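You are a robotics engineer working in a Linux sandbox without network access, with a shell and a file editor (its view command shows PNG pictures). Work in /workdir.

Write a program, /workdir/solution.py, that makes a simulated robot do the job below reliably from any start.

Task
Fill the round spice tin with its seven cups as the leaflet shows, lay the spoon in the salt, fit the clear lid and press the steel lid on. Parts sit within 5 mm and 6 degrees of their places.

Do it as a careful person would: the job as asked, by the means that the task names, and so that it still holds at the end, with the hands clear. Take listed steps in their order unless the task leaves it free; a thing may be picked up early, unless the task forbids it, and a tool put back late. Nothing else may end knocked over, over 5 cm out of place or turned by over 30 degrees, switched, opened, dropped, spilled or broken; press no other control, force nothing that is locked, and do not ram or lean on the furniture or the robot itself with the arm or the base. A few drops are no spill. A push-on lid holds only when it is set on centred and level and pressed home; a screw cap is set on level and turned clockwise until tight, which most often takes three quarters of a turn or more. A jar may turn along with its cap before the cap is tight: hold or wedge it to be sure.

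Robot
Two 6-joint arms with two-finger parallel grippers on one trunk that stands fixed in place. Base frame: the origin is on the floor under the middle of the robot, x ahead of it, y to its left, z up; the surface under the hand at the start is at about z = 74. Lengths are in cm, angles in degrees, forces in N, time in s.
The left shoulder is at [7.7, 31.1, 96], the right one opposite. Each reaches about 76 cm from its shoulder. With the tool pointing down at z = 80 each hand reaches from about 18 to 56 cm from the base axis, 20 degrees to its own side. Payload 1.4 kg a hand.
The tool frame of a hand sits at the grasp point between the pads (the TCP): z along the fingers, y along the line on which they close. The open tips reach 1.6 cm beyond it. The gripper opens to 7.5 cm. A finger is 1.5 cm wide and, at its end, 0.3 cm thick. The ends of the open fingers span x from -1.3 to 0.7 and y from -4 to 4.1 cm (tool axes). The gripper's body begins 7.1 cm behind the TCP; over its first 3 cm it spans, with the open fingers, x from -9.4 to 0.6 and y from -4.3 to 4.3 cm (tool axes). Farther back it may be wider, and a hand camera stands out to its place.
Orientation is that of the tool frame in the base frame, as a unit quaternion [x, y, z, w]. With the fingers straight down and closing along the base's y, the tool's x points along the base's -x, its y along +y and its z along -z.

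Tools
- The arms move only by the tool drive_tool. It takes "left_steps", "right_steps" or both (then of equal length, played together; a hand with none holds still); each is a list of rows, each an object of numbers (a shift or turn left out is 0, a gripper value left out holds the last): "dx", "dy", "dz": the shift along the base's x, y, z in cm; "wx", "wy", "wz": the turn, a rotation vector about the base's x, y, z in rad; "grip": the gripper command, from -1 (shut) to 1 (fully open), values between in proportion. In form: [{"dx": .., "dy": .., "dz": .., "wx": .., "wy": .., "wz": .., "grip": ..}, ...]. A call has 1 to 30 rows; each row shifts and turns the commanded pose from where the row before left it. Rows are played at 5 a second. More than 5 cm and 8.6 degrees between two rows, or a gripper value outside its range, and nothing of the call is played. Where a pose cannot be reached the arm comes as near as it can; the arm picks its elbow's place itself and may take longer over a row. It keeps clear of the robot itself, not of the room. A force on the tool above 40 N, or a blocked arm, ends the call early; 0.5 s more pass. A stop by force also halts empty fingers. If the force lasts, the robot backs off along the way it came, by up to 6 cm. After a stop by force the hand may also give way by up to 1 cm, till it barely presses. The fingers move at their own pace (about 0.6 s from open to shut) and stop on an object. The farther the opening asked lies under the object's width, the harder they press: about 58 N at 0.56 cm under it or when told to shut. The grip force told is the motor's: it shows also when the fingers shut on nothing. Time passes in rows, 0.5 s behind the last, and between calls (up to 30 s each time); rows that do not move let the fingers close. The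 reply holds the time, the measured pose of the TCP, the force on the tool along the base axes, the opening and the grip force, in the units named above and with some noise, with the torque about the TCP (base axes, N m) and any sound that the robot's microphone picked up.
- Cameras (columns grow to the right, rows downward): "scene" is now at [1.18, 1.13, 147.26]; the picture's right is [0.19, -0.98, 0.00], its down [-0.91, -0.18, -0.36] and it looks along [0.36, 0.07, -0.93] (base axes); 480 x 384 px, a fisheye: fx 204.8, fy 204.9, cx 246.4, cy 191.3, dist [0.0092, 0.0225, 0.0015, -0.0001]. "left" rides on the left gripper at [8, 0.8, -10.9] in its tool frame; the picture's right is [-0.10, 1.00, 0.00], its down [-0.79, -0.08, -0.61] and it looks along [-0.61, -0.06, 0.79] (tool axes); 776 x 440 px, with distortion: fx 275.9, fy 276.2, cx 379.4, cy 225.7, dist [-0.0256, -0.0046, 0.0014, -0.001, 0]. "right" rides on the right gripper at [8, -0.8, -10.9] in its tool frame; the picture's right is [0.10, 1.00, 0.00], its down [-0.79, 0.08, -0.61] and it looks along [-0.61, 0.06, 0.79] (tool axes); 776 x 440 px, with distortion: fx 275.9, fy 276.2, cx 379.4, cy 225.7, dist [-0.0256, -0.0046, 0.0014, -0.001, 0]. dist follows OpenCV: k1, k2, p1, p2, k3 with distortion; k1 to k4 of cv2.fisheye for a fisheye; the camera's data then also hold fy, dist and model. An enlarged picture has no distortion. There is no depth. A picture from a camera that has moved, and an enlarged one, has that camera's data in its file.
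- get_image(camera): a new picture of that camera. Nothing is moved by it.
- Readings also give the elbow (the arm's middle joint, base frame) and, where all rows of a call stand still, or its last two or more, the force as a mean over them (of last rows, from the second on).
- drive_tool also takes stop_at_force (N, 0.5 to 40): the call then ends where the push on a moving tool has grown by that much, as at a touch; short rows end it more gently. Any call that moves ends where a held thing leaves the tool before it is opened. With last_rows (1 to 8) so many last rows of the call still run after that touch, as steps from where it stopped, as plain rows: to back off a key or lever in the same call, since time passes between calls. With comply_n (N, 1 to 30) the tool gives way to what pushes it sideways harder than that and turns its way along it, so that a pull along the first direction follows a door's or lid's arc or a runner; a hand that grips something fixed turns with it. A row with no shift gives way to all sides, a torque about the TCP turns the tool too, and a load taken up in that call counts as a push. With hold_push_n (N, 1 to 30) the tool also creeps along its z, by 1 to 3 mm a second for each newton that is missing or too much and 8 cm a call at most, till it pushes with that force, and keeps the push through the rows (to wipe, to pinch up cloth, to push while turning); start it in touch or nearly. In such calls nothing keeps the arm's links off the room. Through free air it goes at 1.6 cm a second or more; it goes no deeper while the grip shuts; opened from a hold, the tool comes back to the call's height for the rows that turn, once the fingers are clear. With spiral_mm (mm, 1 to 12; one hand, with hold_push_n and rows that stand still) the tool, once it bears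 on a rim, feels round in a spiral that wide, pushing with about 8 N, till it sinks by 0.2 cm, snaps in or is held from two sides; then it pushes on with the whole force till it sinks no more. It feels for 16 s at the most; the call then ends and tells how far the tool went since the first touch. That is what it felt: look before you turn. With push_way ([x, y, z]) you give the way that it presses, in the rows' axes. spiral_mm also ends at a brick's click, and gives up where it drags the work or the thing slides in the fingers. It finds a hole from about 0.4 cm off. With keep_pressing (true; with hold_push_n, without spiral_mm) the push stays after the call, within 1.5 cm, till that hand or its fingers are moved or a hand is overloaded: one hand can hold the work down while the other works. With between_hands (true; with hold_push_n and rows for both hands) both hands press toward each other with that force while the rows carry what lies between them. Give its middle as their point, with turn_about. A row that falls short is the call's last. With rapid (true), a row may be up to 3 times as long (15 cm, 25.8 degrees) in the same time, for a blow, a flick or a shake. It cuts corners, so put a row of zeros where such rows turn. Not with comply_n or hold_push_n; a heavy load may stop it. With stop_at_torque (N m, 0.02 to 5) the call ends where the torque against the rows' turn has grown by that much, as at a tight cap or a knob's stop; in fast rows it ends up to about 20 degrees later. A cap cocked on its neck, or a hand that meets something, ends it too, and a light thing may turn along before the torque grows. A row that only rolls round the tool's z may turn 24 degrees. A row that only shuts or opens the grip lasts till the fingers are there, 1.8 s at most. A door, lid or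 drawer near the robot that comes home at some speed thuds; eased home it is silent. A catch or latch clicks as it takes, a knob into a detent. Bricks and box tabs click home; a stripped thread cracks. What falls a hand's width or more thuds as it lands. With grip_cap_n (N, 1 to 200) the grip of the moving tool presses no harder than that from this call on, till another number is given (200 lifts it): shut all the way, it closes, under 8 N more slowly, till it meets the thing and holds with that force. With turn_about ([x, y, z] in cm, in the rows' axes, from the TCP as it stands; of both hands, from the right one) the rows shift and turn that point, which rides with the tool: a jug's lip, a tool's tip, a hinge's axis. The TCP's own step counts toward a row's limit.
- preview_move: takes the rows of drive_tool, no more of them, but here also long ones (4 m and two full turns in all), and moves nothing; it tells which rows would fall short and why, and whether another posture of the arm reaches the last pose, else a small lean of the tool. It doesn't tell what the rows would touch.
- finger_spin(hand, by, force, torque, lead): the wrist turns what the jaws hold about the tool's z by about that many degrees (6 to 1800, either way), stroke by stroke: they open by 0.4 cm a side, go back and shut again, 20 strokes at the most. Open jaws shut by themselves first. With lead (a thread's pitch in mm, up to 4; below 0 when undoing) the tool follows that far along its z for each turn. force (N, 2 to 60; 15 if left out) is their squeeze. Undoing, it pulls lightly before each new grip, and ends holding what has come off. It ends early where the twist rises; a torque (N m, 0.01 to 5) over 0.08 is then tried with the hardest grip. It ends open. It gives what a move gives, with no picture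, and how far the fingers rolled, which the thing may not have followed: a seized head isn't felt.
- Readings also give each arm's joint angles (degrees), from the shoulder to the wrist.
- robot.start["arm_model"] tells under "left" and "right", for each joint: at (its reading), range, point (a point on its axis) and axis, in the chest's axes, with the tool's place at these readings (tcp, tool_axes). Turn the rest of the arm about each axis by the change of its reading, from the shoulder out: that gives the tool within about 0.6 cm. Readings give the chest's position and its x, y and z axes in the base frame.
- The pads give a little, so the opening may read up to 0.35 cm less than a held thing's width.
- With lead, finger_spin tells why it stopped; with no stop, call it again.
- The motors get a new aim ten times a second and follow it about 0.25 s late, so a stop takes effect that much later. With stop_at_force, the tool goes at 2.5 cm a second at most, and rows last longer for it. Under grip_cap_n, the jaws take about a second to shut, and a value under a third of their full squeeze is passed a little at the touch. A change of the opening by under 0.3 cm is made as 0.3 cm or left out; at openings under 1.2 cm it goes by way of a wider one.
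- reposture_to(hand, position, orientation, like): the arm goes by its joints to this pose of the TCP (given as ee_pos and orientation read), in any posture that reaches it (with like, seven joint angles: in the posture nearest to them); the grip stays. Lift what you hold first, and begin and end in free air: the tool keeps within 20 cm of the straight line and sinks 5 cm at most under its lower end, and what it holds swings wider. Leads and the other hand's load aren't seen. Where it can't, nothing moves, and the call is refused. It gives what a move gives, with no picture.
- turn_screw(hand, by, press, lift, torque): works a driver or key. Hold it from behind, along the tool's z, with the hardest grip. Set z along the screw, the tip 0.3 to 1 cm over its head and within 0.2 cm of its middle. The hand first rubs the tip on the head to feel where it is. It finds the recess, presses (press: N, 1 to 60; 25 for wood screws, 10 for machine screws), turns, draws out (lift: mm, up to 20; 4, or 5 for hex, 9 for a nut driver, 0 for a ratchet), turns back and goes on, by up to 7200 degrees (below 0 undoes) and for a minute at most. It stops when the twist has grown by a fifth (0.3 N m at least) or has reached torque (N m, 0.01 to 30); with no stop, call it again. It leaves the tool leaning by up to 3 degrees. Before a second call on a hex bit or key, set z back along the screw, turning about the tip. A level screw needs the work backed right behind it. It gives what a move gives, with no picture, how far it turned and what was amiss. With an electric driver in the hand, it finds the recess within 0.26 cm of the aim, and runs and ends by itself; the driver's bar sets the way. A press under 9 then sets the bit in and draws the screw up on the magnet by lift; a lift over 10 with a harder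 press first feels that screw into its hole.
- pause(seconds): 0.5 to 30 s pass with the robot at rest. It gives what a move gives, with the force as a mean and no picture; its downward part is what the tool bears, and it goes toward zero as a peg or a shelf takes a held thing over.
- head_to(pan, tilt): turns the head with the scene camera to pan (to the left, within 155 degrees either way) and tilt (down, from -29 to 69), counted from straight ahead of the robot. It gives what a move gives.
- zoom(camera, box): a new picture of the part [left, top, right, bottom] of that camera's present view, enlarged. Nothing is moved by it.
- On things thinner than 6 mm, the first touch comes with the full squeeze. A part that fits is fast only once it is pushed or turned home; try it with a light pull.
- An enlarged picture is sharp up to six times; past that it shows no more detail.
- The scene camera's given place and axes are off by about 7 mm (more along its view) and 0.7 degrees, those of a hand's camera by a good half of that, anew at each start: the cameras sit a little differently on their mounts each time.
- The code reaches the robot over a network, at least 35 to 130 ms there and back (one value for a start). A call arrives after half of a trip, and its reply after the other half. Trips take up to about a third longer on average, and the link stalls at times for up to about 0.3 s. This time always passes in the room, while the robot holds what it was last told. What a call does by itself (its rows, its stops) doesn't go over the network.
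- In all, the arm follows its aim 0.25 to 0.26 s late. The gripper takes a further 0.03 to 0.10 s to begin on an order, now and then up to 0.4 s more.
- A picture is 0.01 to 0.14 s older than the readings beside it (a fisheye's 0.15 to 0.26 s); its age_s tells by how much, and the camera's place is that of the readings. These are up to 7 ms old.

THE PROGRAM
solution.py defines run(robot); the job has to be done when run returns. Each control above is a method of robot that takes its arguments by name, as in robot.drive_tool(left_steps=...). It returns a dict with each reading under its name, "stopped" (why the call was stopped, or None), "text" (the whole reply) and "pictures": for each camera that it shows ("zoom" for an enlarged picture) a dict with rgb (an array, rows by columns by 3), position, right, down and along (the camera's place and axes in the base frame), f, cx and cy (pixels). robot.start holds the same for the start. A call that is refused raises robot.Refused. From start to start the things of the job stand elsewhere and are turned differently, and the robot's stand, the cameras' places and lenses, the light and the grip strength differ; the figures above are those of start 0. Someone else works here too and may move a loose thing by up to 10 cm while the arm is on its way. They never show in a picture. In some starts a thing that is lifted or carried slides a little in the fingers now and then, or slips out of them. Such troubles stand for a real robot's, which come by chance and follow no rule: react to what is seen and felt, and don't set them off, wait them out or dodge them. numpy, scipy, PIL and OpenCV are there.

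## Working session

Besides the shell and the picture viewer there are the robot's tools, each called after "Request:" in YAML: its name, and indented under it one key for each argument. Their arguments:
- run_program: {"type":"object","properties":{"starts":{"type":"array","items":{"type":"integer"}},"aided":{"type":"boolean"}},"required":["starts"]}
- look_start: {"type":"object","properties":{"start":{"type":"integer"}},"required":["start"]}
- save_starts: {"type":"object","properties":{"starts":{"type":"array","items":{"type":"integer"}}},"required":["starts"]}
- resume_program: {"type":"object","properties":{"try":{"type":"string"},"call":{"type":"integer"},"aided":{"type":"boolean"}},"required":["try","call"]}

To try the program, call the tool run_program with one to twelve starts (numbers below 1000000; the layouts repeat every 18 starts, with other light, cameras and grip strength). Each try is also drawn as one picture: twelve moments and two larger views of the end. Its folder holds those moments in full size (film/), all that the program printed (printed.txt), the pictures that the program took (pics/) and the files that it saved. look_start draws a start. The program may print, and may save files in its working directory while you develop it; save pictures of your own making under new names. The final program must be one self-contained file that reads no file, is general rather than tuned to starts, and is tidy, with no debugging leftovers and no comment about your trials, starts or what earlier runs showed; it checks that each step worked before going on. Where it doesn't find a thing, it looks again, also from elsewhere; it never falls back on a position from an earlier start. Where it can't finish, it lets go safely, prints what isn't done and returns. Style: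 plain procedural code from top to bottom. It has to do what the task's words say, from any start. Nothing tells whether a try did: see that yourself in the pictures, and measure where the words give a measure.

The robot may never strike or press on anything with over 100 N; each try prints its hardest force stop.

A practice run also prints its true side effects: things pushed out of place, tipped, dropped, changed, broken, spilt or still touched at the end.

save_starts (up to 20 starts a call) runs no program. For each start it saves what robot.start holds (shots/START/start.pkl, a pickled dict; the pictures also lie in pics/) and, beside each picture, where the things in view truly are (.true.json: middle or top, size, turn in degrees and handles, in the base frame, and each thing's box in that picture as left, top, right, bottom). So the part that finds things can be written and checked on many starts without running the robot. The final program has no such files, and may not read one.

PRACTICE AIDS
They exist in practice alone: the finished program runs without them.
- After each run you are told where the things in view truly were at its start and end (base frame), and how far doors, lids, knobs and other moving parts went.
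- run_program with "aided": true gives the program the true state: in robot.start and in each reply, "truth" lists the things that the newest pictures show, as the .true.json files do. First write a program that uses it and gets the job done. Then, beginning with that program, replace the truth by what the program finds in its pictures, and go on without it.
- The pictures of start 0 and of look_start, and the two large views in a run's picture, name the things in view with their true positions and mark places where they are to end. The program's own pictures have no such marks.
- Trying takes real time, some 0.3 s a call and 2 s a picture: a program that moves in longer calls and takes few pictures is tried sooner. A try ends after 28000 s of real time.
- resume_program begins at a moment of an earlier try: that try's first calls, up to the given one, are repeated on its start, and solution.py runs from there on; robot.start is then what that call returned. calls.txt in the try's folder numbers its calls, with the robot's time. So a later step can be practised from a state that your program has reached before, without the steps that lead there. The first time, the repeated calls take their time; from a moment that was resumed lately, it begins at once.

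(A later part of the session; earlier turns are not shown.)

```bash
cd /workdir; ls; ls old; wc -l src/*; cat src/40_plan.py
```

```text
build.py
data.py
ed.py
f1.py
lg.sh
lib.py
lib0.py
log.txt
mont.py
old
oldlib.py
pics
pm.py
probe.py
runs
seq.py
shots
show.py
solution.py
src
start0
sv.sh
t1.py
t10.py
t11.py
t12.py
t13.py
t14.py
t15.py
t16.py
t17.py
t18.py
t19.py
t2.py
t20.py
t21.py
t22.py
t23.py
t24.py
t25.py
t3.py
t30.py
t31.py
t32.py
t33.py
t34.py
t35.py
t36.py
t37.py
t38.py
t39.py
t4.py
t40.py
t41.py
t42.py
t43.py
t44.py
t45.py
t46.py
t47.py
t48.py
t49.py
t5.py
t50.py
t51.py
t52.py
t53.py
t54.py
t55.py
t56.py
t57.py
t58.py
t59.py
t6.py
t60.py
t7.py
t8.py
t9.py
tab.py
vis.py
x1.py
x10.py
x11.py
x12.py
x2.py
x3.py
x4.py
x5.py
x6.py
x7.py
x8.py
x9.py
c1.py
c2.py
e1.py
e2.py
e3.py
e4.py
final_v1.py
final_v2.py
final_v3.py
final_v4.py
final_v5.py
g1.py
k2.py
kin.py
p1.py
src_v1
src_v10
src_v11
src_v12
src_v13
src_v14
src_v15
src_v16
src_v17
src_v2
src_v3
src_v4
src_v5
src_v6
src_v7
src_v8
src_v9
t1.py
v1.py
v2.py
   35 src/05_dbg.txt
  179 src/10_base.py
  197 src/20_vision.py
   87 src/22_things.py
  194 src/24_motion.py
  246 src/25_survey.py
  120 src/30_hand.py
  131 src/40_plan.py
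  200 src/50_handle.py
  102 src/60_cups.py
  146 src/70_spoon.py
  135 src/80_lids.py
   55 src/90_run.py
 1827 total


# ---------------------------------------------------------------- choosing a grip
# A hold is a thing as it lies in a hand's tool axes. A station is a place where a thing is taken or
# set down: its "centre", the "turns" that it may have there and the fingers' "spare" opening.
# A station in or on the tin also has the thing's final "place".

def new_hold(kind, hand, width, pitch, point, yaw=0, at=ZERO, odd=0):
    """The hold with this point of the tool at a point of the thing, and the tool so pitched and turned.
    odd: how much room, in cm, it must gain to be worth choosing."""
    rot = tool_turn(yaw, pitch).T
    return dict(new_thing(kind, point - rot @ at, rot), hand=hand, width=width, pivot=at,
                odd=odd + ((pitch - 15) / 80) ** 2)


def new_station(centre, turns, spare):
    return {"centre": centre, "turns": np.reshape(turns, (-1, 3, 3)), "spare": spare}


def grip_point(pitch, inset, depth):
    """The point, in tool axes, that lies depth above the fingers' ends and inset from their straight edge."""
    return np.array([EDGE_X - inset, 0, END_Z]) + depth * UP @ tool_turn(0, pitch)


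def tool_pose(hold, centre, rot):
    """The tool's pose that has a held thing at this pose."""
    tool = rot @ hold["rot"].T
    return centre - tool @ hold["centre"], tool


def any_heading(rot):
    return swing(UP, rot[:, 2]) @ np.array([spin(yaw) for yaw in range(-180, 180, 5)])


def finger_points(gap):
    """Points on the outer faces of both fingers."""
    return np.array([[x, side * (gap / 2 + finger_thickness(back)), END_Z - back]
                     for back in (0, 0.45, 0.9, 1.3, 1.8, 2.3, 2.7, 3.1, 3.6, 4.4, 5.5, 7) for side in (-1, 1)
                     for x in np.linspace(EDGE_X, EDGE_X - max(END_WIDTH + WIDENS * back, 1.5), 3 if back < 2 else 5)])


CAMERA_POINTS = [[x, y, z] for x in (7.3, 10.1) for y in (-2, 0, 2) for z in (-13.2, -11.8, -10.4)]
BODY_POINTS = np.array([[x, y, z] for x in (-9.4, -6, -3, 0.6) for y in (-4.3, 0, 4.3) for z in (-7.1, -10, -13)]
                       + CAMERA_POINTS)


def obstacles(w, at):
    """What the hand must miss near a place: (top's centre, inner radius, outer radius, margin).
    A wall round the place counts as thick, so that no finger can straddle it."""
    within = in_tin(w, at)
    things = [(w["tin"]["centre"], TIN_R - 0.18, TIN_R, 0.1 if within else 0.8)]
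    things += [(cup["centre"] + CUP_R * size(level(cup["rot"][:, 2])) * UP, CUP_R - CUP_WALL, CUP_R,
                0 if within and in_tin(w, cup["centre"]) else 0.6) for cup in w["cups"].values()]
    return [(top, inner, outer + 1.5, margin) if apart(top, at) < outer else (top, -9, outer, margin)
            for top, inner, outer, margin in things if apart(top, at) < outer + 17]


def distance_to(beside, above):
    return np.where((beside > 0) & (above > 0), np.hypot(beside, above), np.maximum(beside, above)).min(1)


def ease(w, arm, pos, rot, hand, things):
    """How much room, in cm, each pose leaves to the things, the trunk and the ends of the arm's reach.
    The camera must also stay where the trunk doesn't block its view."""
    error = usual_offset(arm)
    reach = np.minimum(inverse(arm, pos - error, rot)[1], inverse(arm, pos - error + 5 * UP, rot)[1] + 3)
    result, near = (reach - 8) / 30 - 9 * (reach < 1), reach >= 1
    points = np.float32(pos[near, None] + hand @ rot[near].transpose(0, 2, 1))
    height, ahead = points[..., 2] - TABLE_Z, points[..., 0] - error[0] - TRUNK_X
    rooms = [result[near], height[:, -len(BODY_POINTS):].min(1) - BOARD_H - 1, height.min(1) + 0.4,
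             distance_to(beyond_board(w, points), height - BOARD_H) + 0.4,
             (distance_to(ahead, height - TRUNK_H) - 1.8) / 3, (ahead[:, -len(CAMERA_POINTS):].min(1) + 1.5) / 3]
    for top, inner, outer, margin in things:
        out = np.hypot(points[..., 0] - top[0], points[..., 1] - top[1])
        rooms.append(distance_to(np.maximum(out - outer, inner - out), points[..., 2] - top[2]) - margin)
    result[near] = np.min(rooms, 0)
    return result


def rate(w, holds, station):
    """The station, with the room that each hold leaves in each turn, and with each hold's best turn."""
    things, rooms, best = obstacles(w, station["centre"]), [], []
    for hold in holds:
        arm, hand = w[hold["hand"]], np.r_[finger_points(hold["width"] + station["spare"]), BODY_POINTS]
        pos, rot = tool_pose(hold, station["centre"], station["turns"])
        rooms.append(ease(w, arm, pos, rot, hand, things))
        straight_wrist = rot[:, :, 1] @ np.cross(UP, unit(pos[0] - arm["shoulder"]))
        best.append(np.argmax(np.minimum(rooms[-1], 0.8) + straight_wrist / 50))
    rooms = np.array(rooms)
    return dict(station, rooms=rooms, room=np.minimum(rooms[range(len(holds)), best], 0.6), rots=station["turns"][best])


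def free_stops(w, radius, height, spare):
    """Stations where a thing of this radius and height can stand clear of the others."""
    others = [(cup["centre"], CUP_R) for cup in w["cups"].values()] + [(w["tin"]["centre"], TIN_R)]
    if w["spoon"]:
        others.append((w["spoon"]["centre"], HANDLE_END))
    return [new_station(spot + height * UP, any_heading(np.eye(3)), spare) for spot in w["spots"]
            if all(apart(spot, centre) > radius + r + 1.8 for centre, r in others)]


def best_move(holds, start, end):
    """The hold that leaves most room at both of two rated stations, with those stations and that room."""
    room = np.minimum(start["room"], end["room"])
    k = np.argmax(room + 2 * np.minimum(room, 0) - [hold["odd"] for hold in holds])
    return {"hold": holds[k], "room": room[k],
            "start": dict(start, rot=start["rots"][k]), "end": dict(end, rot=end["rots"][k])}


def plan_move(w, holds, start, end, stops):
    """The move from start to end or, if no one grip suits both, to the best stop on the way.
    Grips like one that has failed at this start count for less. A tight start is no reason for a tight end."""
    failed = [hold for hold, centre in w["failed"] if apart(centre, start["centre"]) < 1]
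    start, end = rate(w, holds, start), rate(w, holds, end)
    start["room"] -= [0.4 * sum(hold["hand"] == bad["hand"] and size(hold["rot"] - bad["rot"]) < 0.3 for bad in failed)
                      for hold in holds]
    start["room"] -= min(start["room"].max(), 0)
    move = best_move(holds, start, end)
    room = move["room"] + 0.1
    if room < min(start["room"].max(), end["room"].max(), 0.3):
        for stop in sorted(stops, key=lambda stop: apart(stop["centre"], end["centre"])):
            stop = rate(w, holds, stop)
            if holds[0]["turns"][2]:
                legs = [np.minimum(stop["rooms"], other["room"][:, None]).max(0) for other in (start, end)]
                suits = sum(np.roll(np.minimum(*legs), k) for k in range(-4, 5))
                stop = rate(w, holds, dict(stop, turns=stop["turns"][[suits.argmax()]]))
            first = best_move(holds, start, stop)
            least = np.sort([first["room"], best_move(holds, stop, end)["room"]]) @ [0.9, 0.1]
            if least > room:
                move, room = first, least + 0.03
    return move
```

```bash
cd /workdir; cat src/10_base.py src/24_motion.py
```

```text
"""Fill the round spice tin as its leaflet shows, lay the spoon in the salt and put both lids on.

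The head camera finds the things. Every grip and every setting down is then steered by the hand's
own camera, which measures the round rims against the fingertips. Lengths are in cm.
"""
import cv2
import numpy as np
from scipy.optimize import linear_sum_assignment
from scipy.spatial.transform import Rotation

UP, ZERO = np.array([0.0, 0.0, 1.0]), np.zeros(3)
HANDS = ("left", "right")
TABLE_Z = 74.0
SURVEY_X, SURVEY_Y = (12, 84), (-88, 56)

# The parts.
CUP_R, CUP_H, CUP_WALL = 2.7, 4.0, 0.14
TIN_R, TIN_H, TIN_WALL, TIN_FLOOR = 8.86, 6.8, 0.11, 0.3
BOARD_HALF, BOARD_H = 14.0, 0.8
BOWL_R, HANDLE_END, HANDLE_HALF, SPOON_H = 1.05, 3.35, 0.4, 0.9
SALT_DEPTH = 1.85

# A lid's top above its lower edge, its knob above that top, and the top above the tin's rim once it is on.
LIDS = {"clear lid": {"top": 0.4, "knob": 1.7, "home": -2.1}, "steel lid": {"top": 1.35, "knob": 1.75, "home": 0.45}}
KNOB_WIDTH, SKIRT_OVERLAP = 2.0, 0.9

# Colours, as tones() gives them in a light in which the table shows as TABLE_RGB. Wood is less blue than WOOD.
SPICE_TONES = {"salt": (4.91, -0.05, -0.02), "fennel": (4.14, -0.52, -0.49), "chilli": (3.69, -1.28, 0.54),
               "turmeric": (4.12, -1.78, -0.67), "cumin": (3.72, -0.62, -0.04),
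               "coriander": (4.34, -0.54, -0.15), "mustard": (3.34, -0.09, 0.03)}
TABLE_RGB, WOOD = np.float32([99, 78, 56]), -0.33

# The leaflet: the salt first, in the middle; then the ring, by bearing from straight ahead.
RING_R = 5.73
RING = {"fennel": 120, "chilli": 60, "turmeric": 0, "cumin": 300, "coriander": 240, "mustard": 180}
CUPS = ("salt",) + tuple(RING)
SPOON_BEARING = -90

# A finger, in tool axes: its straight edge, its end, and how it widens and thickens from there.
EDGE_X, END_Z, END_WIDTH, END_THICK, WIDENS, THICKENS = 0.7, 1.6, 1.07, 0.3, 0.89, 0.17
OPEN, SPREAD = 7.5, 3.95

# Moving and looking. SLACK: how far each joint, in degrees, trails its command by friction.
HIGH = 89.0
TRUNK_X, TRUNK_H = 15.0, 12.0
SLACK = np.array([0.17, 0.35, 0.1, 0.12, 0.17, 0.2])
STILL = {"dx": 0.0}
HEAD_POSES = ((-3, 56), (12, 50), (-18, 62))


# ---------------------------------------------------------------- geometry

def unit(v):
    v = np.asarray(v, float)
    return v / np.maximum(np.linalg.norm(v, axis=-1, keepdims=True), 1e-12)


def dot(a, b):
    return (a * b).sum(-1)


def size(v):
    return float(np.linalg.norm(v))


def turn(vector):
    return Rotation.from_rotvec(vector).as_matrix()


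def turn_vector(rot):
    return Rotation.from_matrix(rot).as_rotvec()


def angle(a, b):
    return float(np.degrees(np.arccos(np.clip(unit(a) @ unit(b), -1, 1))))


def swing(a, b):
    """The least turn that takes direction a to direction b."""
    return turn(unit(np.cross(a, b)) * np.radians(angle(a, b)))


def heading(degrees):
    a = np.radians(degrees)
    return np.stack([np.cos(a), np.sin(a), 0 * a], -1)


def spin(degrees):
    return turn(np.radians(degrees) * UP)


def bearing(v):
    return float(np.degrees(np.arctan2(v[1], v[0])))


def wrap(degrees):
    return (degrees + 180) % 360 - 180


def level(v):
    return np.asarray(v) * [1, 1, 0]


def basis(normal):
    u = unit(np.cross([0.0, 1.0, 0.0], normal))
    return u, np.cross(normal, u)


def circle(centre, normal, radius, count):
    a = np.arange(count)[:, None] * 2 * np.pi / count
    u, v = basis(normal)
    return centre[..., None, :] + radius * (np.cos(a) * u[..., None, :] + np.sin(a) * v[..., None, :])


def tool_turn(yaw, pitch):
    """The tool pointing down with its camera behind, then pitched ahead and turned to this heading."""
    ahead, c, s = heading(yaw), np.cos(np.radians(pitch)), np.sin(np.radians(pitch))
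    return np.stack([-c * ahead - s * UP, np.cross(UP, ahead), s * ahead - c * UP], -1)


def climb(score, limits):
    """The best point within +-limits, by a random search that narrows."""
    rng = np.random.default_rng(0)
    x = rng.uniform(-1, 1, (12000, len(limits))) * limits
    x = x[np.argsort(-score(x))[:24]]
    for spread in np.geomspace(0.15, 0.007, 14):
        y = x[:, None] + rng.normal(size=(len(x), 30, len(limits))) * limits * spread
        y[:, 0] = x
        s = score(y.reshape(-1, len(limits))).reshape(len(x), -1)
        x = y[np.arange(len(x)), s.argmax(1)]
    return x[s.max(1).argmax()]


# ---------------------------------------------------------------- the arms

def read_arm(model, chest):
    """An arm's six moving joints and the lengths of its links."""
    used = [0, 1, 3, 4, 5, 6]
    arm = {key: np.array(model[key], float)[used] for key in ("at", "range", "point", "axis")}
    arm.update(point=arm["point"] + chest, axis=unit(arm["axis"]), home=np.array(model["tcp"]) + chest,
               home_rot=Rotation.from_matrix(np.array(model["tool_axes"]).T).as_matrix())
    tcp, rot, points = forward(arm, [0, 0, 90, 0, 90, 0])
    wrist = np.array([points[4][0], points[4][1], points[5][2]])
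    fore = points[3] - points[2]
    arm.update(shoulder=np.array([*points[0][:2], points[1][2]]), stand_off=points[1][0] - points[0][0],
               upper=size(points[2] - points[1]), fore=size(fore), crank=np.arctan2(fore[2], fore[0]),
               link=wrist[0] - points[3][0], wrist=rot.T @ (wrist - tcp), sense=np.sign(arm["axis"][0][2]))
    return arm


def forward(arm, angles):
    """The tool's position and turn at these joint angles, and a point on each joint's axis."""
    rot, shift, points = np.eye(3), np.zeros(3), []
    for point, axis, at, q in zip(arm["point"], arm["axis"], arm["at"], angles):
        points.append(rot @ point + shift)
        step = turn(rot @ axis * np.radians(q - at))
        rot, shift = step @ rot, step @ (shift - points[-1]) + points[-1]
    return rot @ arm["home"] + shift, rot @ arm["home_rot"], points


def inverse(arm, pos, rot):
    """Joint angles for poses, and the room left to the nearest limit (below 0: out of reach)."""
    wrist = pos + rot @ arm["wrist"] - arm["shoulder"]
    out, z = unit(level(wrist)), rot[..., 2]
    dip = np.arctan2(-z[..., 2], dot(z, out))
    x = dot(wrist, out) - arm["stand_off"] - arm["link"] * np.cos(dip)
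    h = wrist[..., 2] + arm["link"] * np.sin(dip)
    a, b, span = arm["upper"], arm["fore"], np.hypot(x, h)
    bend = np.arccos(np.clip((span ** 2 - a * a - b * b) / (2 * a * b), -1, 1))
    lean = np.arctan2(x, h) - np.arctan2(b * np.sin(bend), a + b * np.cos(bend))
    elbow = bend + arm["crank"]
    under = -np.sin(dip)[..., None] * out - np.cos(dip)[..., None] * UP
    q = np.stack([arm["sense"] * np.arctan2(out[..., 1], out[..., 0]), lean, elbow,
                  dip - lean - elbow + np.pi / 2,
                  np.pi / 2 - arm["sense"] * np.arcsin(np.clip(dot(z, np.cross(UP, out)), -1, 1)),
                  arm["sense"] * np.arctan2(-dot(rot[..., 1], under), dot(rot[..., 0], under))], -1)
    q = np.degrees(q)
    room = np.minimum(q - arm["range"][:, 0], arm["range"][:, 1] - q).min(-1)
    return q, np.minimum(room, 6 * (a + b - span))


# ---------------------------------------------------------------- moving

def listen(w, reply):
    """Keep whether the steel lid was last heard to snap home or to pop off."""
    heard = reply.get("text", "").partition("heard:")[2]
    if "snap" in heard or "pop" in heard:
        w["snapped"] = heard.rfind("snap") > heard.rfind("pop")
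    if heard: dbg("HEARD", heard[:60])  #DBG
    return reply


def note(w, reply):
    """Keep what a reply tells of both hands."""
    for hand in HANDS:
        w[hand].update(pos=np.array(reply[hand + "_ee_pos"]), gap=reply[hand + "_finger_gap"],
                       rot=Rotation.from_quat(reply[hand + "_orientation"]).as_matrix(),
                       push=reply[hand + "_ft_force"][2])
    w["reply"] = reply  #DBG
    return listen(w, reply)


def play_rows(w, arm, rows, **options):
    """Tells whether the rows ran through, stopped neither by force nor by the robot's own parts being in the way."""
    reply = note(w, w["robot"].drive_tool(**{arm["hand"] + "_steps": rows}, **options))
    stopped = reply["stopped"] or "would meet" in reply["text"] and "the arm would meet the robot itself"
    if stopped:
        print("A move was cut short:", stopped)
        dbg("STOPPED", stopped, reply[arm["hand"] + "_ft_force"], arm["pos"], reply["text"].partition("out of reach")[2][:130])  #DBG
    return not stopped


def pose_of(arm):
    """Where the tool truly is: its reading, set right by what a camera last saw."""
    return arm["pos"] + arm["offset"], arm["tilt"] @ arm["rot"]


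def as_read(arm, pos, rot):
    return pos - arm["offset"], arm["tilt"].T @ rot


def usual_offset(arm):
    return np.median(arm["offsets"], 0)


def forget_sightings(arm):
    """Go back to the usual error of the arm's readings, as before a move to another place."""
    arm.update(offset=usual_offset(arm), tilt=np.eye(3))


def move_between(pos, rot, next_pos, next_rot):
    return np.r_[next_pos - pos, turn_vector(next_rot @ rot.T)]


def rows_for(move, step):
    count = int(max(size(move[:3]) / step, size(move[3:]) / 0.12)) + 1
    return [dict(zip(("dx", "dy", "dz", "wx", "wy", "wz"), (move / count).tolist()))] * count


def drive(w, arm, path, step=2.5):
    """Lead the tool through poses as they would be read. Each joint is sent on by the slack that
    it must take up first. Tells whether the tool got through."""
    rows, pos, rot = [], arm["pos"], arm["rot"]
    joints, slack = inverse(arm, pos, rot)[0], arm["slack"]
    for next_pos, next_rot in path:
        last, joints = joints, inverse(arm, next_pos, next_rot)[0]
        slack = np.clip(slack + 4 * (joints - last), -SLACK, SLACK)
        plain, sent = forward(arm, joints), forward(arm, joints + slack - arm["slack"])
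        next_pos, next_rot = next_pos + sent[0] - plain[0], sent[1] @ plain[1].T @ next_rot
        move = move_between(pos, rot, next_pos, next_rot)
        rows += rows_for(move, step)
        pos, rot, arm["sent"] = next_pos, next_rot, arm["sent"] + move
    rows.append(STILL)
    done = all(play_rows(w, arm, rows[i:i + 30]) for i in range(0, len(rows), 30))
    arm["slack"] = np.clip(slack + joints - inverse(arm, arm["pos"], arm["rot"])[0], -SLACK, SLACK)
    arm["parked"] = False
    return done


def slacken(w, arm, before):
    """Take back what the arm was sent since an earlier state and hasn't followed, lest it spring on once free."""
    followed = move_between(before["pos"], before["rot"], arm["pos"], arm["rot"])
    dbg("SLACKEN", followed + before["sent"] - arm["sent"], "followed", followed)  #DBG
    play_rows(w, arm, rows_for(followed + before["sent"] - arm["sent"], 1.0) + [STILL])
    dbg("   moved", move_between(before["pos"], before["rot"], arm["pos"], arm["rot"]) - followed)  #DBG
    arm["slack"] = before["slack"]


def off_by(arm, pos, rot):
    """How far the tool is from a pose; height counts for less, and a degree for 0.08 cm."""
    now_pos, now_rot = pose_of(arm)
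    return max(size((pos - now_pos) * [1, 1, 0.4]), 0.08 * np.degrees(size(turn_vector(rot @ now_rot.T))))


def go(w, arm, pos, rot, within):
    """Go to a pose in free air, and make up for what the soft joints leave short."""
    for _ in range(5):
        if off_by(arm, pos, rot) < within:
            break
        if not drive(w, arm, [as_read(arm, pos, rot)]):
            return False
    dbg("go", _, pos - pose_of(arm)[0], "%.2f" % off_by(arm, pos, rot))  #DBG
    return True


def creep(w, arm, pos, rot, step=0.7):
    """Go straight to a pose in short steps, each set right by the readings. Ends where it is held up."""
    start = pose_of(arm)[0]
    count, way, short = int(size(pos - start) / step) + 1, unit(pos - start), 0.0
    for k in range(1, count + 1):
        aim, was_short = start + (pos - start) * k / count, short
        if not drive(w, arm, [as_read(arm, aim, rot)], step=1.0):
            return False
        short = (aim - pose_of(arm)[0]) @ way
        dbg("  creep", aim - pose_of(arm)[0], np.array(w["reply"][arm["hand"] + "_ft_force"]))  #DBG
        lagging = was_short > 0.2 and short > max(0.45, was_short + 0.5 * size(pos - start) / count)
        if way[2] < 0 and (lagging or arm["push"] > 9):
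            dbg("HELD UP", size(pos - pose_of(arm)[0]))  #DBG
            return False
    return True


def rise(w, arm, by, step=0.7):
    pos, rot = pose_of(arm)
    return creep(w, arm, pos + by * UP, rot, step)


def push_down(w, arm, force, rows, way=-UP):
    """Let the tool sink till it pushes with this force."""
    return play_rows(w, arm, [STILL] * rows, hold_push_n=force, push_way=way.tolist())


def within_reach(arm, pos, rot):
    """The pose, drawn toward the shoulder as far as the arm needs to reach it with ease.
    Where that would take it close to the trunk, it is pitched ahead instead."""
    out, steps = unit(level(pos - arm["shoulder"])), np.arange(0, 12, 0.25)[:, None]
    drawn = np.minimum(steps, max(pos[0] - TRUNK_X - 6, 0) / max(out[0], 0.1))
    places, rots = pos - drawn * out, turn(0.05 * (steps - drawn) * np.cross(out, UP)) @ rot
    first = np.argmax(inverse(arm, places, rots)[1] > 4)
    return places[first], rots[first]


def yaw_of(rot):
    return bearing(rot[:, 1]) - 90


def clear_height(w, arm, pos, rot):
    """How high the tool must be to pass over the cups, the trunk and the tin, even if that has been moved.
    A load is carried no higher, so that it falls less far if it slips."""
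    if not arm["loaded"]:
        return HIGH
    points = np.r_[outline_of(arm["hold"])[:, 0] @ rot.T - CUP_H * UP, BODY_POINTS @ rot.T]
    from_tin = np.linalg.norm(level(pos + points - w["tin"]["centre"]), axis=1)
    tops = np.interp(from_tin, (TIN_R + 10, TIN_R + 14), (TIN_H, BOARD_H + CUP_H))
    tops[pos[0] + points[:, 0] < TRUNK_X + 2] = TRUNK_H
    return TABLE_Z + 2.2 + (tops - points[:, 2]).max() - arm["offset"][2]


def travel(w, arm, pos, rot):
    """Rise clear of everything, swing round the shoulder and come down to a pose."""
    pos, rot = as_read(arm, pos, rot)
    ends, leans = [], []
    for p, r in ((arm["pos"], arm["rot"]), (pos, rot)):
        out = level(p - arm["shoulder"])
        ends.append([bearing(out), size(out), max(p[2], clear_height(w, arm, p, r)), wrap(yaw_of(r) - bearing(out))])
        leans.append(spin(-yaw_of(r)) @ r)
    first, change, lean = np.array(ends[0]), np.diff(ends, axis=0)[0], turn_vector(leans[1] @ leans[0].T)
    count = int(max(abs(change[0]) / 3, abs(change[1]) / 2.3, abs(change[0] + change[3]) / 6.5, size(lean) / 0.1)) + 1
    path = []
    for part in np.linspace(0, 1, count + 1):
        way, out, z, yaw = first + part * change
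        p, r = level(arm["shoulder"]) + out * heading(way), spin(way + yaw) @ turn(part * lean) @ leans[0]
        path.append(within_reach(arm, p + max(z, clear_height(w, arm, p, r)) * UP, r))
    return drive(w, arm, path + [within_reach(arm, pos, rot)], step=3.0)


def set_gap(w, arm, gap, force=20):
    play_rows(w, arm, [{"grip": float(np.clip(2 * gap / OPEN - 1, -1, 1))}] + [STILL] * 4, grip_cap_n=force)
    dbg("gap", gap, arm["gap"], w["reply"][arm["hand"] + "_gripper_force"], w["reply"][arm["hand"] + "_ft_force"])  #DBG


def park(w, arm):
    """Take an empty hand out of the head camera's view. Where it is held up, it first goes up and off the trunk."""
    side = np.sign(arm["shoulder"][1])
    for _ in range(3):
        if arm["parked"] or arm["loaded"]:
            break
        forget_sightings(arm)
        if travel(w, arm, np.array([14, 52 * side, 97]), tool_turn(70 * side, 0)):
            set_gap(w, arm, OPEN)
            arm["parked"] = True
        else:
            drive(w, arm, [(arm["pos"] + [2, 0, 3], swing(arm["rot"][:, 2], -UP) @ arm["rot"])])
```

```bash
cd /workdir; cat src/50_handle.py src/60_cups.py src/90_run.py
```

```text
# ---------------------------------------------------------------- taking and setting down

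def pose_over(arm, station, height):
    return tool_pose(arm["hold"], station["centre"] + height * UP, station["rot"])


def too_far(arm, station):
    """Whether the stretched arm would fall clearly short of a station."""
    pos, rot = as_read(arm, *pose_over(arm, station, 0))
    dbg("   reach", size(forward(arm, inverse(arm, pos, rot)[0])[0] - pos), inverse(arm, pos, rot)[1])  #DBG
    return size(forward(arm, inverse(arm, pos, rot)[0])[0] - pos) > 0.6


def settle(w, arm, station, height, within, look):
    """Look and set the hand right till it is at this height over a station. Gives up where that does
    no good, as when the hand pushes the thing that it steers by."""
    for looks in range(4):
        if not look(height) or too_far(arm, station):
            return False
        off = off_by(arm, *pose_over(arm, station, height))
        dbg("stage", height, off, "est", held_thing(arm)["centre"])  #DBG
        truth(w)  #DBG
        if off < 1.4 * within:
            break
        if looks and off > 0.35 + 2 * within or not go(w, arm, *pose_over(arm, station, height), within):
            return False
    return True


def approach(w, arm, station, stages, look):
    """Come down to a station in stages (height, accuracy), settling at each."""
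    if too_far(arm, station):
        return False
    for height, within in stages:
        pos, rot = pose_over(arm, station, height)
        above = pos + UP * max(pose_of(arm)[0][2] - pos[2], 0)
        if not (go(w, arm, above, rot, 2 * within) and creep(w, arm, pos, rot, 0.7 + height / 5)
                and settle(w, arm, station, height, within, look)):
            return False
    return True


def locate_nearby(w, arm, thing):
    """Tie the hand's pose anew to a thing that it has come close to, as long as the camera looks down on it."""
    return camera_over(arm, thing) < 2.5 or locate(w, arm, thing, 0.8, 4) or locate(w, arm, thing, 2.0, 8)


def look_into_tin(w, arm, rot):
    """Bring the hand over the tin, where its camera sees the whole rim, and find the tin."""
    if not travel(w, arm, w["tin"]["centre"] - rot[:, 2] * 7.5 / -rot[2, 2], rot):
        return False
    if not locate(w, arm, tin_and_cups(w, arm), 3.5, 8):
        return False
    arm["offsets"].append(arm["offset"])
    return True


def lies_inside(w, thing):
    return in_tin(w, thing["centre"]) and thing["centre"][2] < w["tin"]["centre"][2] - 0.5


def feel_ground(w, arm, thing):
    """A small thing's picture tells its distance poorly. Touch the ground beside it with the open
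    fingers, and set the hand's pose right along the line of sight."""
    pos, rot = pose_of(arm)
    sight = unit(thing["centre"] - pos - rot @ arm["eye"])
    push_down(w, arm, 2, 16)
    pos, rot = pose_of(arm)
    tips = pos + finger_points(arm["gap"]) @ rot.T
    grounds = [TABLE_Z + BOARD_H * (beyond_board(w, tips) < edge) for edge in (-0.4, 0.4)]
    error = min(((tips[:, 2] - ground).min() for ground in grounds), key=abs)
    dbg("FELT", error, (sight * sight[2] + 0.1 * UP) / (sight[2] ** 2 + 0.1), w["reply"][arm["hand"] + "_ft_force"])  #DBG
    if abs(error) < 1.3:
        arm["offset"] = arm["offset"] - error * (sight * sight[2] + 0.1 * UP) / (sight[2] ** 2 + 0.1)
    rise(w, arm, 1.0, 0.5)


def reach_for(w, move, thing):
    """Bring the open fingers to either side of a thing. Tells whether they got there."""
    station, arm, inside = move["start"], w[move["hold"]["hand"]], lies_inside(w, thing)
    arm["hold"] = move["hold"]
    pos, rot = pose_over(arm, station, 0)
    park(w, w[arm["other"]])
    if not (look_into_tin(w, arm, rot) if inside else travel(w, arm, pos + 7 * UP, rot)):
        return False
    if len(arm["fingers"]) < 4 and arm["gap"] > OPEN - 0.3:
        sight_fingers(w, arm)
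    if not (inside or locate(w, arm, thing, 3.5, 9)):
        w["in vain"].append(thing["centre"])
        return False
    set_gap(w, arm, arm["hold"]["width"] + station["spare"])
    if not approach(w, arm, station, ((4.4, 0.1), (1.7, 0.1)) if inside else ((3.5, 0.3), (1.6, 0.12)),
                    lambda height: locate_nearby(w, arm, tin_and_cups(w, arm) if inside else thing)):
        return False
    if station.get("by_touch"):
        feel_ground(w, arm, thing)
        go(w, arm, pos + 0.6 * UP, rot, 0.08)
        creep(w, arm, pos + 0.15 * UP, rot)
    arm["offsets"].append(arm["offset"])
    creep(w, arm, pos, rot)
    if pose_of(arm)[0][2] < pos[2] - 0.45:
        go(w, arm, pos, rot, 0.1)
    miss = (pos - pose_of(arm)[0]) @ rot
    arm["hold"] = dict(arm["hold"], centre=arm["hold"]["centre"] + miss * [1, 0, 1])
    return size(miss) < 0.6


def take(w, move, thing, force):
    """Grip a thing and lift it clear. Tells whether the hand holds it."""
    arm, inside = w[move["hold"]["hand"]], lies_inside(w, thing)
    w["failed"].append((move["hold"], thing["centre"]))
    if not reach_for(w, move, thing):
        return False
    set_gap(w, arm, 0, force)
    arm.update(loaded=True, source=move["start"])
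    truth(w)  #DBG
    if not (holding(arm) and rise(w, arm, 1.4) and rise(w, arm, 6 if inside else 3, 1.5)):
        return False
    truth(w)  #DBG
    w["failed"] = []
    if not inside:
        forget_sightings(arm)
    return sight_held(w, arm)


def let_go(w, arm, station):
    """Open the fingers and draw the hand straight up."""
    if arm["loaded"]:
        arm["loaded"] = False
        set_gap(w, arm, arm["hold"]["width"] + station["spare"])
    truth(w)  #DBG
    if arm["pos"][2] < HIGH - 4:
        rise(w, arm, 1.4)
        rise(w, arm, HIGH - 3.5 - arm["pos"][2], 1.5)
    truth(w)  #DBG


def set_in_tin(w, arm, station, stages, lead=ZERO):
    """Lower the held thing to just above its place in the tin, or as near as the fingers find room.
    It comes down from a point that lies lead beside the place. Tells whether it got there."""
    def look(height):
        return locate_nearby(w, arm, tin_and_cups(w, arm)) and (height < stages[-1][0] + 0.1 or sight_held(w, arm))

    if not (look_into_tin(w, arm, pose_over(arm, station, 0)[1]) and sight_held(w, arm)):
        return False
    short, rated = max(((short, rate(w, [arm["hold"]], dict(station, centre=station["place"] + short * UP)))
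                        for short in np.arange(0.15, 1.4, 0.1)),
                       key=lambda option: min(option[1]["room"][0], 0.25) - 0.1 * option[0])
    station = dict(station, centre=station["place"], rot=rated["rots"][0])
    dbg("room now", rated["room"][0], "short", short, bearing(station["rot"][:, 0]))  #DBG
    if rated["room"][0] < -0.3 or not approach(w, arm, dict(station, centre=station["place"] + lead), stages, look):
        return False
    pos, rot = pose_over(arm, station, short)
    if creep(w, arm, pos, rot, 0.5):
        settle(w, arm, station, short, 0.08, look)
    dbg("down", pose_of(arm)[0] - pos, "est", held_thing(arm)["centre"])  #DBG
    truth(w)  #DBG
    return pose_of(arm)[0][2] - pos[2] < 0.45


def set_on_ground(w, arm, station):
    """Stand the held thing at a free spot, feeling for the ground. Tells whether it is down."""
    forget_sightings(arm)
    if travel(w, arm, *pose_over(arm, station, 2.2)) and holding(arm):
        push_down(w, arm, 2, 16)
    dbg("ground", pose_of(arm)[0] - pose_over(arm, station, 0)[0], w["reply"]["text"][:200].replace("\n", "|"))  #DBG
    truth(w)  #DBG
    return not holding(arm) or pose_of(arm)[0][2] < pose_over(arm, station, 1.7)[0][2]


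def find_tin_again(w, arm):
    """Carry the load aside and look for the tin, which may have been moved. Tells how far it went."""
    before, side = w["tin"]["centre"], np.sign(arm["shoulder"][1])
    inside = [cup for cup in w["cups"].values() if in_tin(w, cup["centre"])]
    aside, rot = before + [-8, 30 * side, 10], pose_of(arm)[1]
    rise(w, arm, max(HIGH - 2 - arm["pos"][2], 0.1))
    travel(w, arm, aside, spin(bearing(aside - arm["shoulder"]) - yaw_of(rot)) @ rot)
    survey(w)
    for cup in inside:
        cup["centre"] = cup["centre"] + w["tin"]["centre"] - before
    dbg("TIN AGAIN", w["tin"]["centre"] - before)  #DBG
    return w["tin"]["centre"] - before


def deliver(w, move, stops, put, *how):
    """Set the held thing down where the move ends; if that fails, on the roomiest free spot. Then let go."""
    arm, end = w[move["hold"]["hand"]], move["end"]
    for _ in range(2 * ("place" in end)):
        if put(w, arm, end, *how) or not holding(arm):
            return let_go(w, arm, end)
        shift = find_tin_again(w, arm)
        end = dict(end, centre=end["centre"] + shift, place=end["place"] + shift)
    if "place" in end or rate(w, [arm["hold"]], end)["room"][0] < -0.4 or not set_on_ground(w, arm, end):
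        dbg("FALLBACK")  #DBG
        end = max((rate(w, [arm["hold"]], stop) for stop in stops or [move["start"]]),
                  key=lambda stop: stop["room"][0] + apart(stop["centre"], w["tin"]["centre"]) / 50)
        set_on_ground(w, arm, dict(end, rot=end["rots"][0]))
    let_go(w, arm, end)


# ---------------------------------------------------------------- the cups

CUP_HOLDS = [new_hold("cup", hand, 2 * CUP_R, pitch, grip_point(pitch, inset, 0.9))
             for hand in HANDS for pitch in range(0, 65, 5) for inset in (0.25, 0.6, 0.95)]
SLIDE_HOLDS = [new_hold("cup", hand, SPREAD, pitch, grip_point(pitch, 0.8 - pitch / 57, 0.7))
               for hand in HANDS for pitch in range(10, 60, 5)]


def place_of(w, name):
    """Where the middle of a cup's rim belongs."""
    middle = w["tin"]["centre"] - (TIN_H - TIN_FLOOR - CUP_H) * UP
    return middle + RING_R * heading(RING[name]) if name in RING else middle


def roomiest_near(w, place):
    """The place, shifted a little away from a cup that stands too near it."""
    options = place + np.array([[x, y, 0] for x in np.linspace(-0.2, 0.2, 21) for y in np.linspace(-0.2, 0.2, 21)])
    gaps = [TIN_R - TIN_WALL - CUP_R - np.linalg.norm(level(options - w["tin"]["centre"]), axis=1)]
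    gaps += [np.linalg.norm(level(options - cup["centre"]), axis=1) - 2 * CUP_R for cup in w["cups"].values()]
    return options[np.argmax(np.minimum(np.min(gaps, 0), 0.25) - 0.5 * np.linalg.norm(options - place, axis=1))]


def cup_station(w, centre, rot=np.eye(3)):
    return new_station(centre, any_heading(rot), 0.45 if in_tin(w, centre) else OPEN - 2 * CUP_R)


def move_cup(w, name):
    """Take a cup to its place, or to a spot from which another grip can take it there."""
    cup = w["cups"].pop(name)
    place, stops = roomiest_near(w, place_of(w, name)), free_stops(w, CUP_R, CUP_H, 2)
    end = dict(cup_station(w, place + 0.3 * UP), place=place)
    if rate(w, CUP_HOLDS, end)["room"].max() < 0.18:
        end["centre"] = place + 1.1 * UP
    move = plan_move(w, CUP_HOLDS, cup_station(w, cup["centre"], cup["rot"]), end, stops)
    show_move(w, name + " cup", move)  #DBG
    w["cups"][name] = cup
    taken = take(w, move, cup, 20)
    del w["cups"][name]
    if taken:
        deliver(w, move, stops, set_in_tin, ((7.4, 0.15), (4.7, 0.1), (1.7, 0.1)))
    else:
        let_go(w, w[move["hold"]["hand"]], move["start"])


def slide_cup(w, name):
    """Slide a cup in the tin the last few millimetres, with the fingertips spread just inside its rim
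    and, if the spoon lies in it, to either side of that."""
    cup, turns = w["cups"].pop(name), any_heading(np.eye(3))
    if w["spoon"] and apart(w["spoon"]["centre"], cup["centre"]) < CUP_R:
        turns = turns[np.abs(turns[:, :, 0] @ w["spoon"]["rot"][:, 0]) > 0.92]
    start = rate(w, SLIDE_HOLDS, new_station(cup["centre"], turns, 0))
    move = best_move(SLIDE_HOLDS, dict(start, spare=-1.0), dict(start, centre=place_of(w, name)))
    show_move(w, name + " cup", move)  #DBG
    arm, w["cups"][name] = w[move["hold"]["hand"]], cup
    w["slides"][name] += 1
    reached = reach_for(w, move, cup)
    del w["cups"][name]
    if reached:
        free = dict(arm)
        set_gap(w, arm, SPREAD)
        truth(w)  #DBG
        settle(w, arm, move["end"], 0, 0.06, lambda height: locate_nearby(w, arm, tin_and_cups(w, arm)))
        slacken(w, arm, free)
        p0 = arm["pos"]  #DBG
        set_gap(w, arm, SPREAD - 1.0)
        dbg("   jump", arm["pos"] - p0)  #DBG
        rise(w, arm, 1.0)
        set_gap(w, arm, SPREAD - 2.5)
    let_go(w, arm, start)


def stands_within(w, name, distance):
    cup = w["cups"][name]
    return tilt_of(cup) < 6 and apart(cup["centre"], place_of(w, name)) < distance


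def first_astray(w):
    """The first cup that isn't in its place. The more often one was slid, the less closely it must stand."""
    dbg("SURVEY", w["tin"]["centre"], "%.2f" % w["tin"]["cover"], *["%s %s %.2f" % (n[:3], (c["centre"] - place_of(w, n))[:2], c.get("cover", 0)) for n, c in w["cups"].items() if in_tin(w, c["centre"])])  #DBG
    limits = {name: min(0.28 + 0.04 * count, 0.45) for name, count in w["slides"].items()}
    return next((name for name in CUPS if not stands_within(w, name, limits[name])), None)


def fill_tin(w):
    """Put the cups in, in the leaflet's order, looking over all of them after each move."""
    moves = dict.fromkeys(CUPS, 0)
    survey(w, lambda w, plan: find_cups(w, plan) and find_spoon(w, plan))
    while len(w["cups"]) == len(CUPS):
        name = first_astray(w)
        if not name:
            return True
        moves[name] += 1
        if moves[name] > 8:
            break
        if stands_within(w, name, 2.0):
            slide_cup(w, name)
        else:
            move_cup(w, name)
        survey(w, find_cups)
    return False


# ---------------------------------------------------------------- the job

def truth(w):  #DBG
    T = {t["name"]: t for t in w["reply"].get("truth", [])}  #DBG
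    w.setdefault("T", {}).update(T)  #DBG
    if w.get("now") in T and "round spice tin" in w["T"]:  #DBG
        t, tin = T[w["now"]], w["T"]["round spice tin"]  #DBG
        dbg("   truth", np.array(t["centre"]) - tin["centre"] + w["tin"]["centre"] + ({"little spice spoon": 0.45, "clear inner lid": -0.65, "spice tin lid": -0.25}.get(w["now"], 2) - 3.4) * UP - (1.15 * heading(t["yaw"]) if "spoon" in w["now"] else 0), t["tilt"], t["yaw"], "tin", tin["centre"])  #DBG
def show_move(w, name, move):  #DBG
    w["now"], h = name, move["hold"]  #DBG
    dbg("====", name, h["hand"], "pitch %.0f yaw %.0f w %.1f" % (np.degrees(np.arcsin(-h["rot"][0, 2])), yaw_of(h["rot"].T), h["width"]), h["centre"], "room %.2f" % move["room"], move["start"]["centre"], "%.0f" % bearing(move["start"]["rot"][:, 0]), "->", move["end"]["centre"], "%.0f" % bearing(move["end"]["rot"][:, 0]), "TIN" if in_tin(w, move["end"]["centre"]) else "STOP")  #DBG
def new_world(robot):
    """All that the program knows: both arms, the cameras and the things as last seen."""
    w = {"robot": robot, "lens": dict(robot.start["pictures"]), "head": None, "cups": {}, "spoon": None,
         "failed": [], "in vain": [], "slides": dict.fromkeys(CUPS, 0), "snapped": False}
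    WW["w"] = w  #DBG
    for hand in HANDS:
        w[hand] = read_arm(robot.start["arm_model"][hand], np.array(robot.start["chest position"]))
    note(w, robot.start)
    for hand, other in zip(HANDS, HANDS[::-1]):
        arm, picture = w[hand], w["lens"][hand]
        eye = (picture["position"] - arm["pos"]) @ arm["rot"]
        arm.update(hand=hand, other=other, parked=False, loaded=False,
                   offset=ZERO, tilt=np.eye(3), offsets=[ZERO], slack=np.zeros(6), sent=np.zeros(6),
                   fingers=[], eye=eye, eye_as_read=eye, axes=camera_axes(picture) @ arm["rot"])
    return w


def clear_hands(w):
    """Set down what a hand still holds where it took it from, and take both hands out of the way."""
    for hand in HANDS:
        arm = w[hand]
        if arm["loaded"]:
            set_on_ground(w, arm, arm["source"])
            let_go(w, arm, arm["source"])
        park(w, arm)


def run(robot):
    """Do the steps in their order, each only once the one before is seen to have worked."""
    w = new_world(robot)
    steps = {"the cups in the tin": fill_tin, "the spoon in the salt": lay_spoon,
             "the clear lid fitted": fit_clear_lid, "the steel lid pressed on": fit_steel_lid}
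    undone = list(steps)
    try:
        for name, step in steps.items():
            if not step(w):
                break
            undone.remove(name)
    except robot.Refused as refusal:
        print("The robot refused a call:", refusal)
    clear_hands(w)
    print("Not done: " + ", ".join(undone) if undone else "Done.")
```

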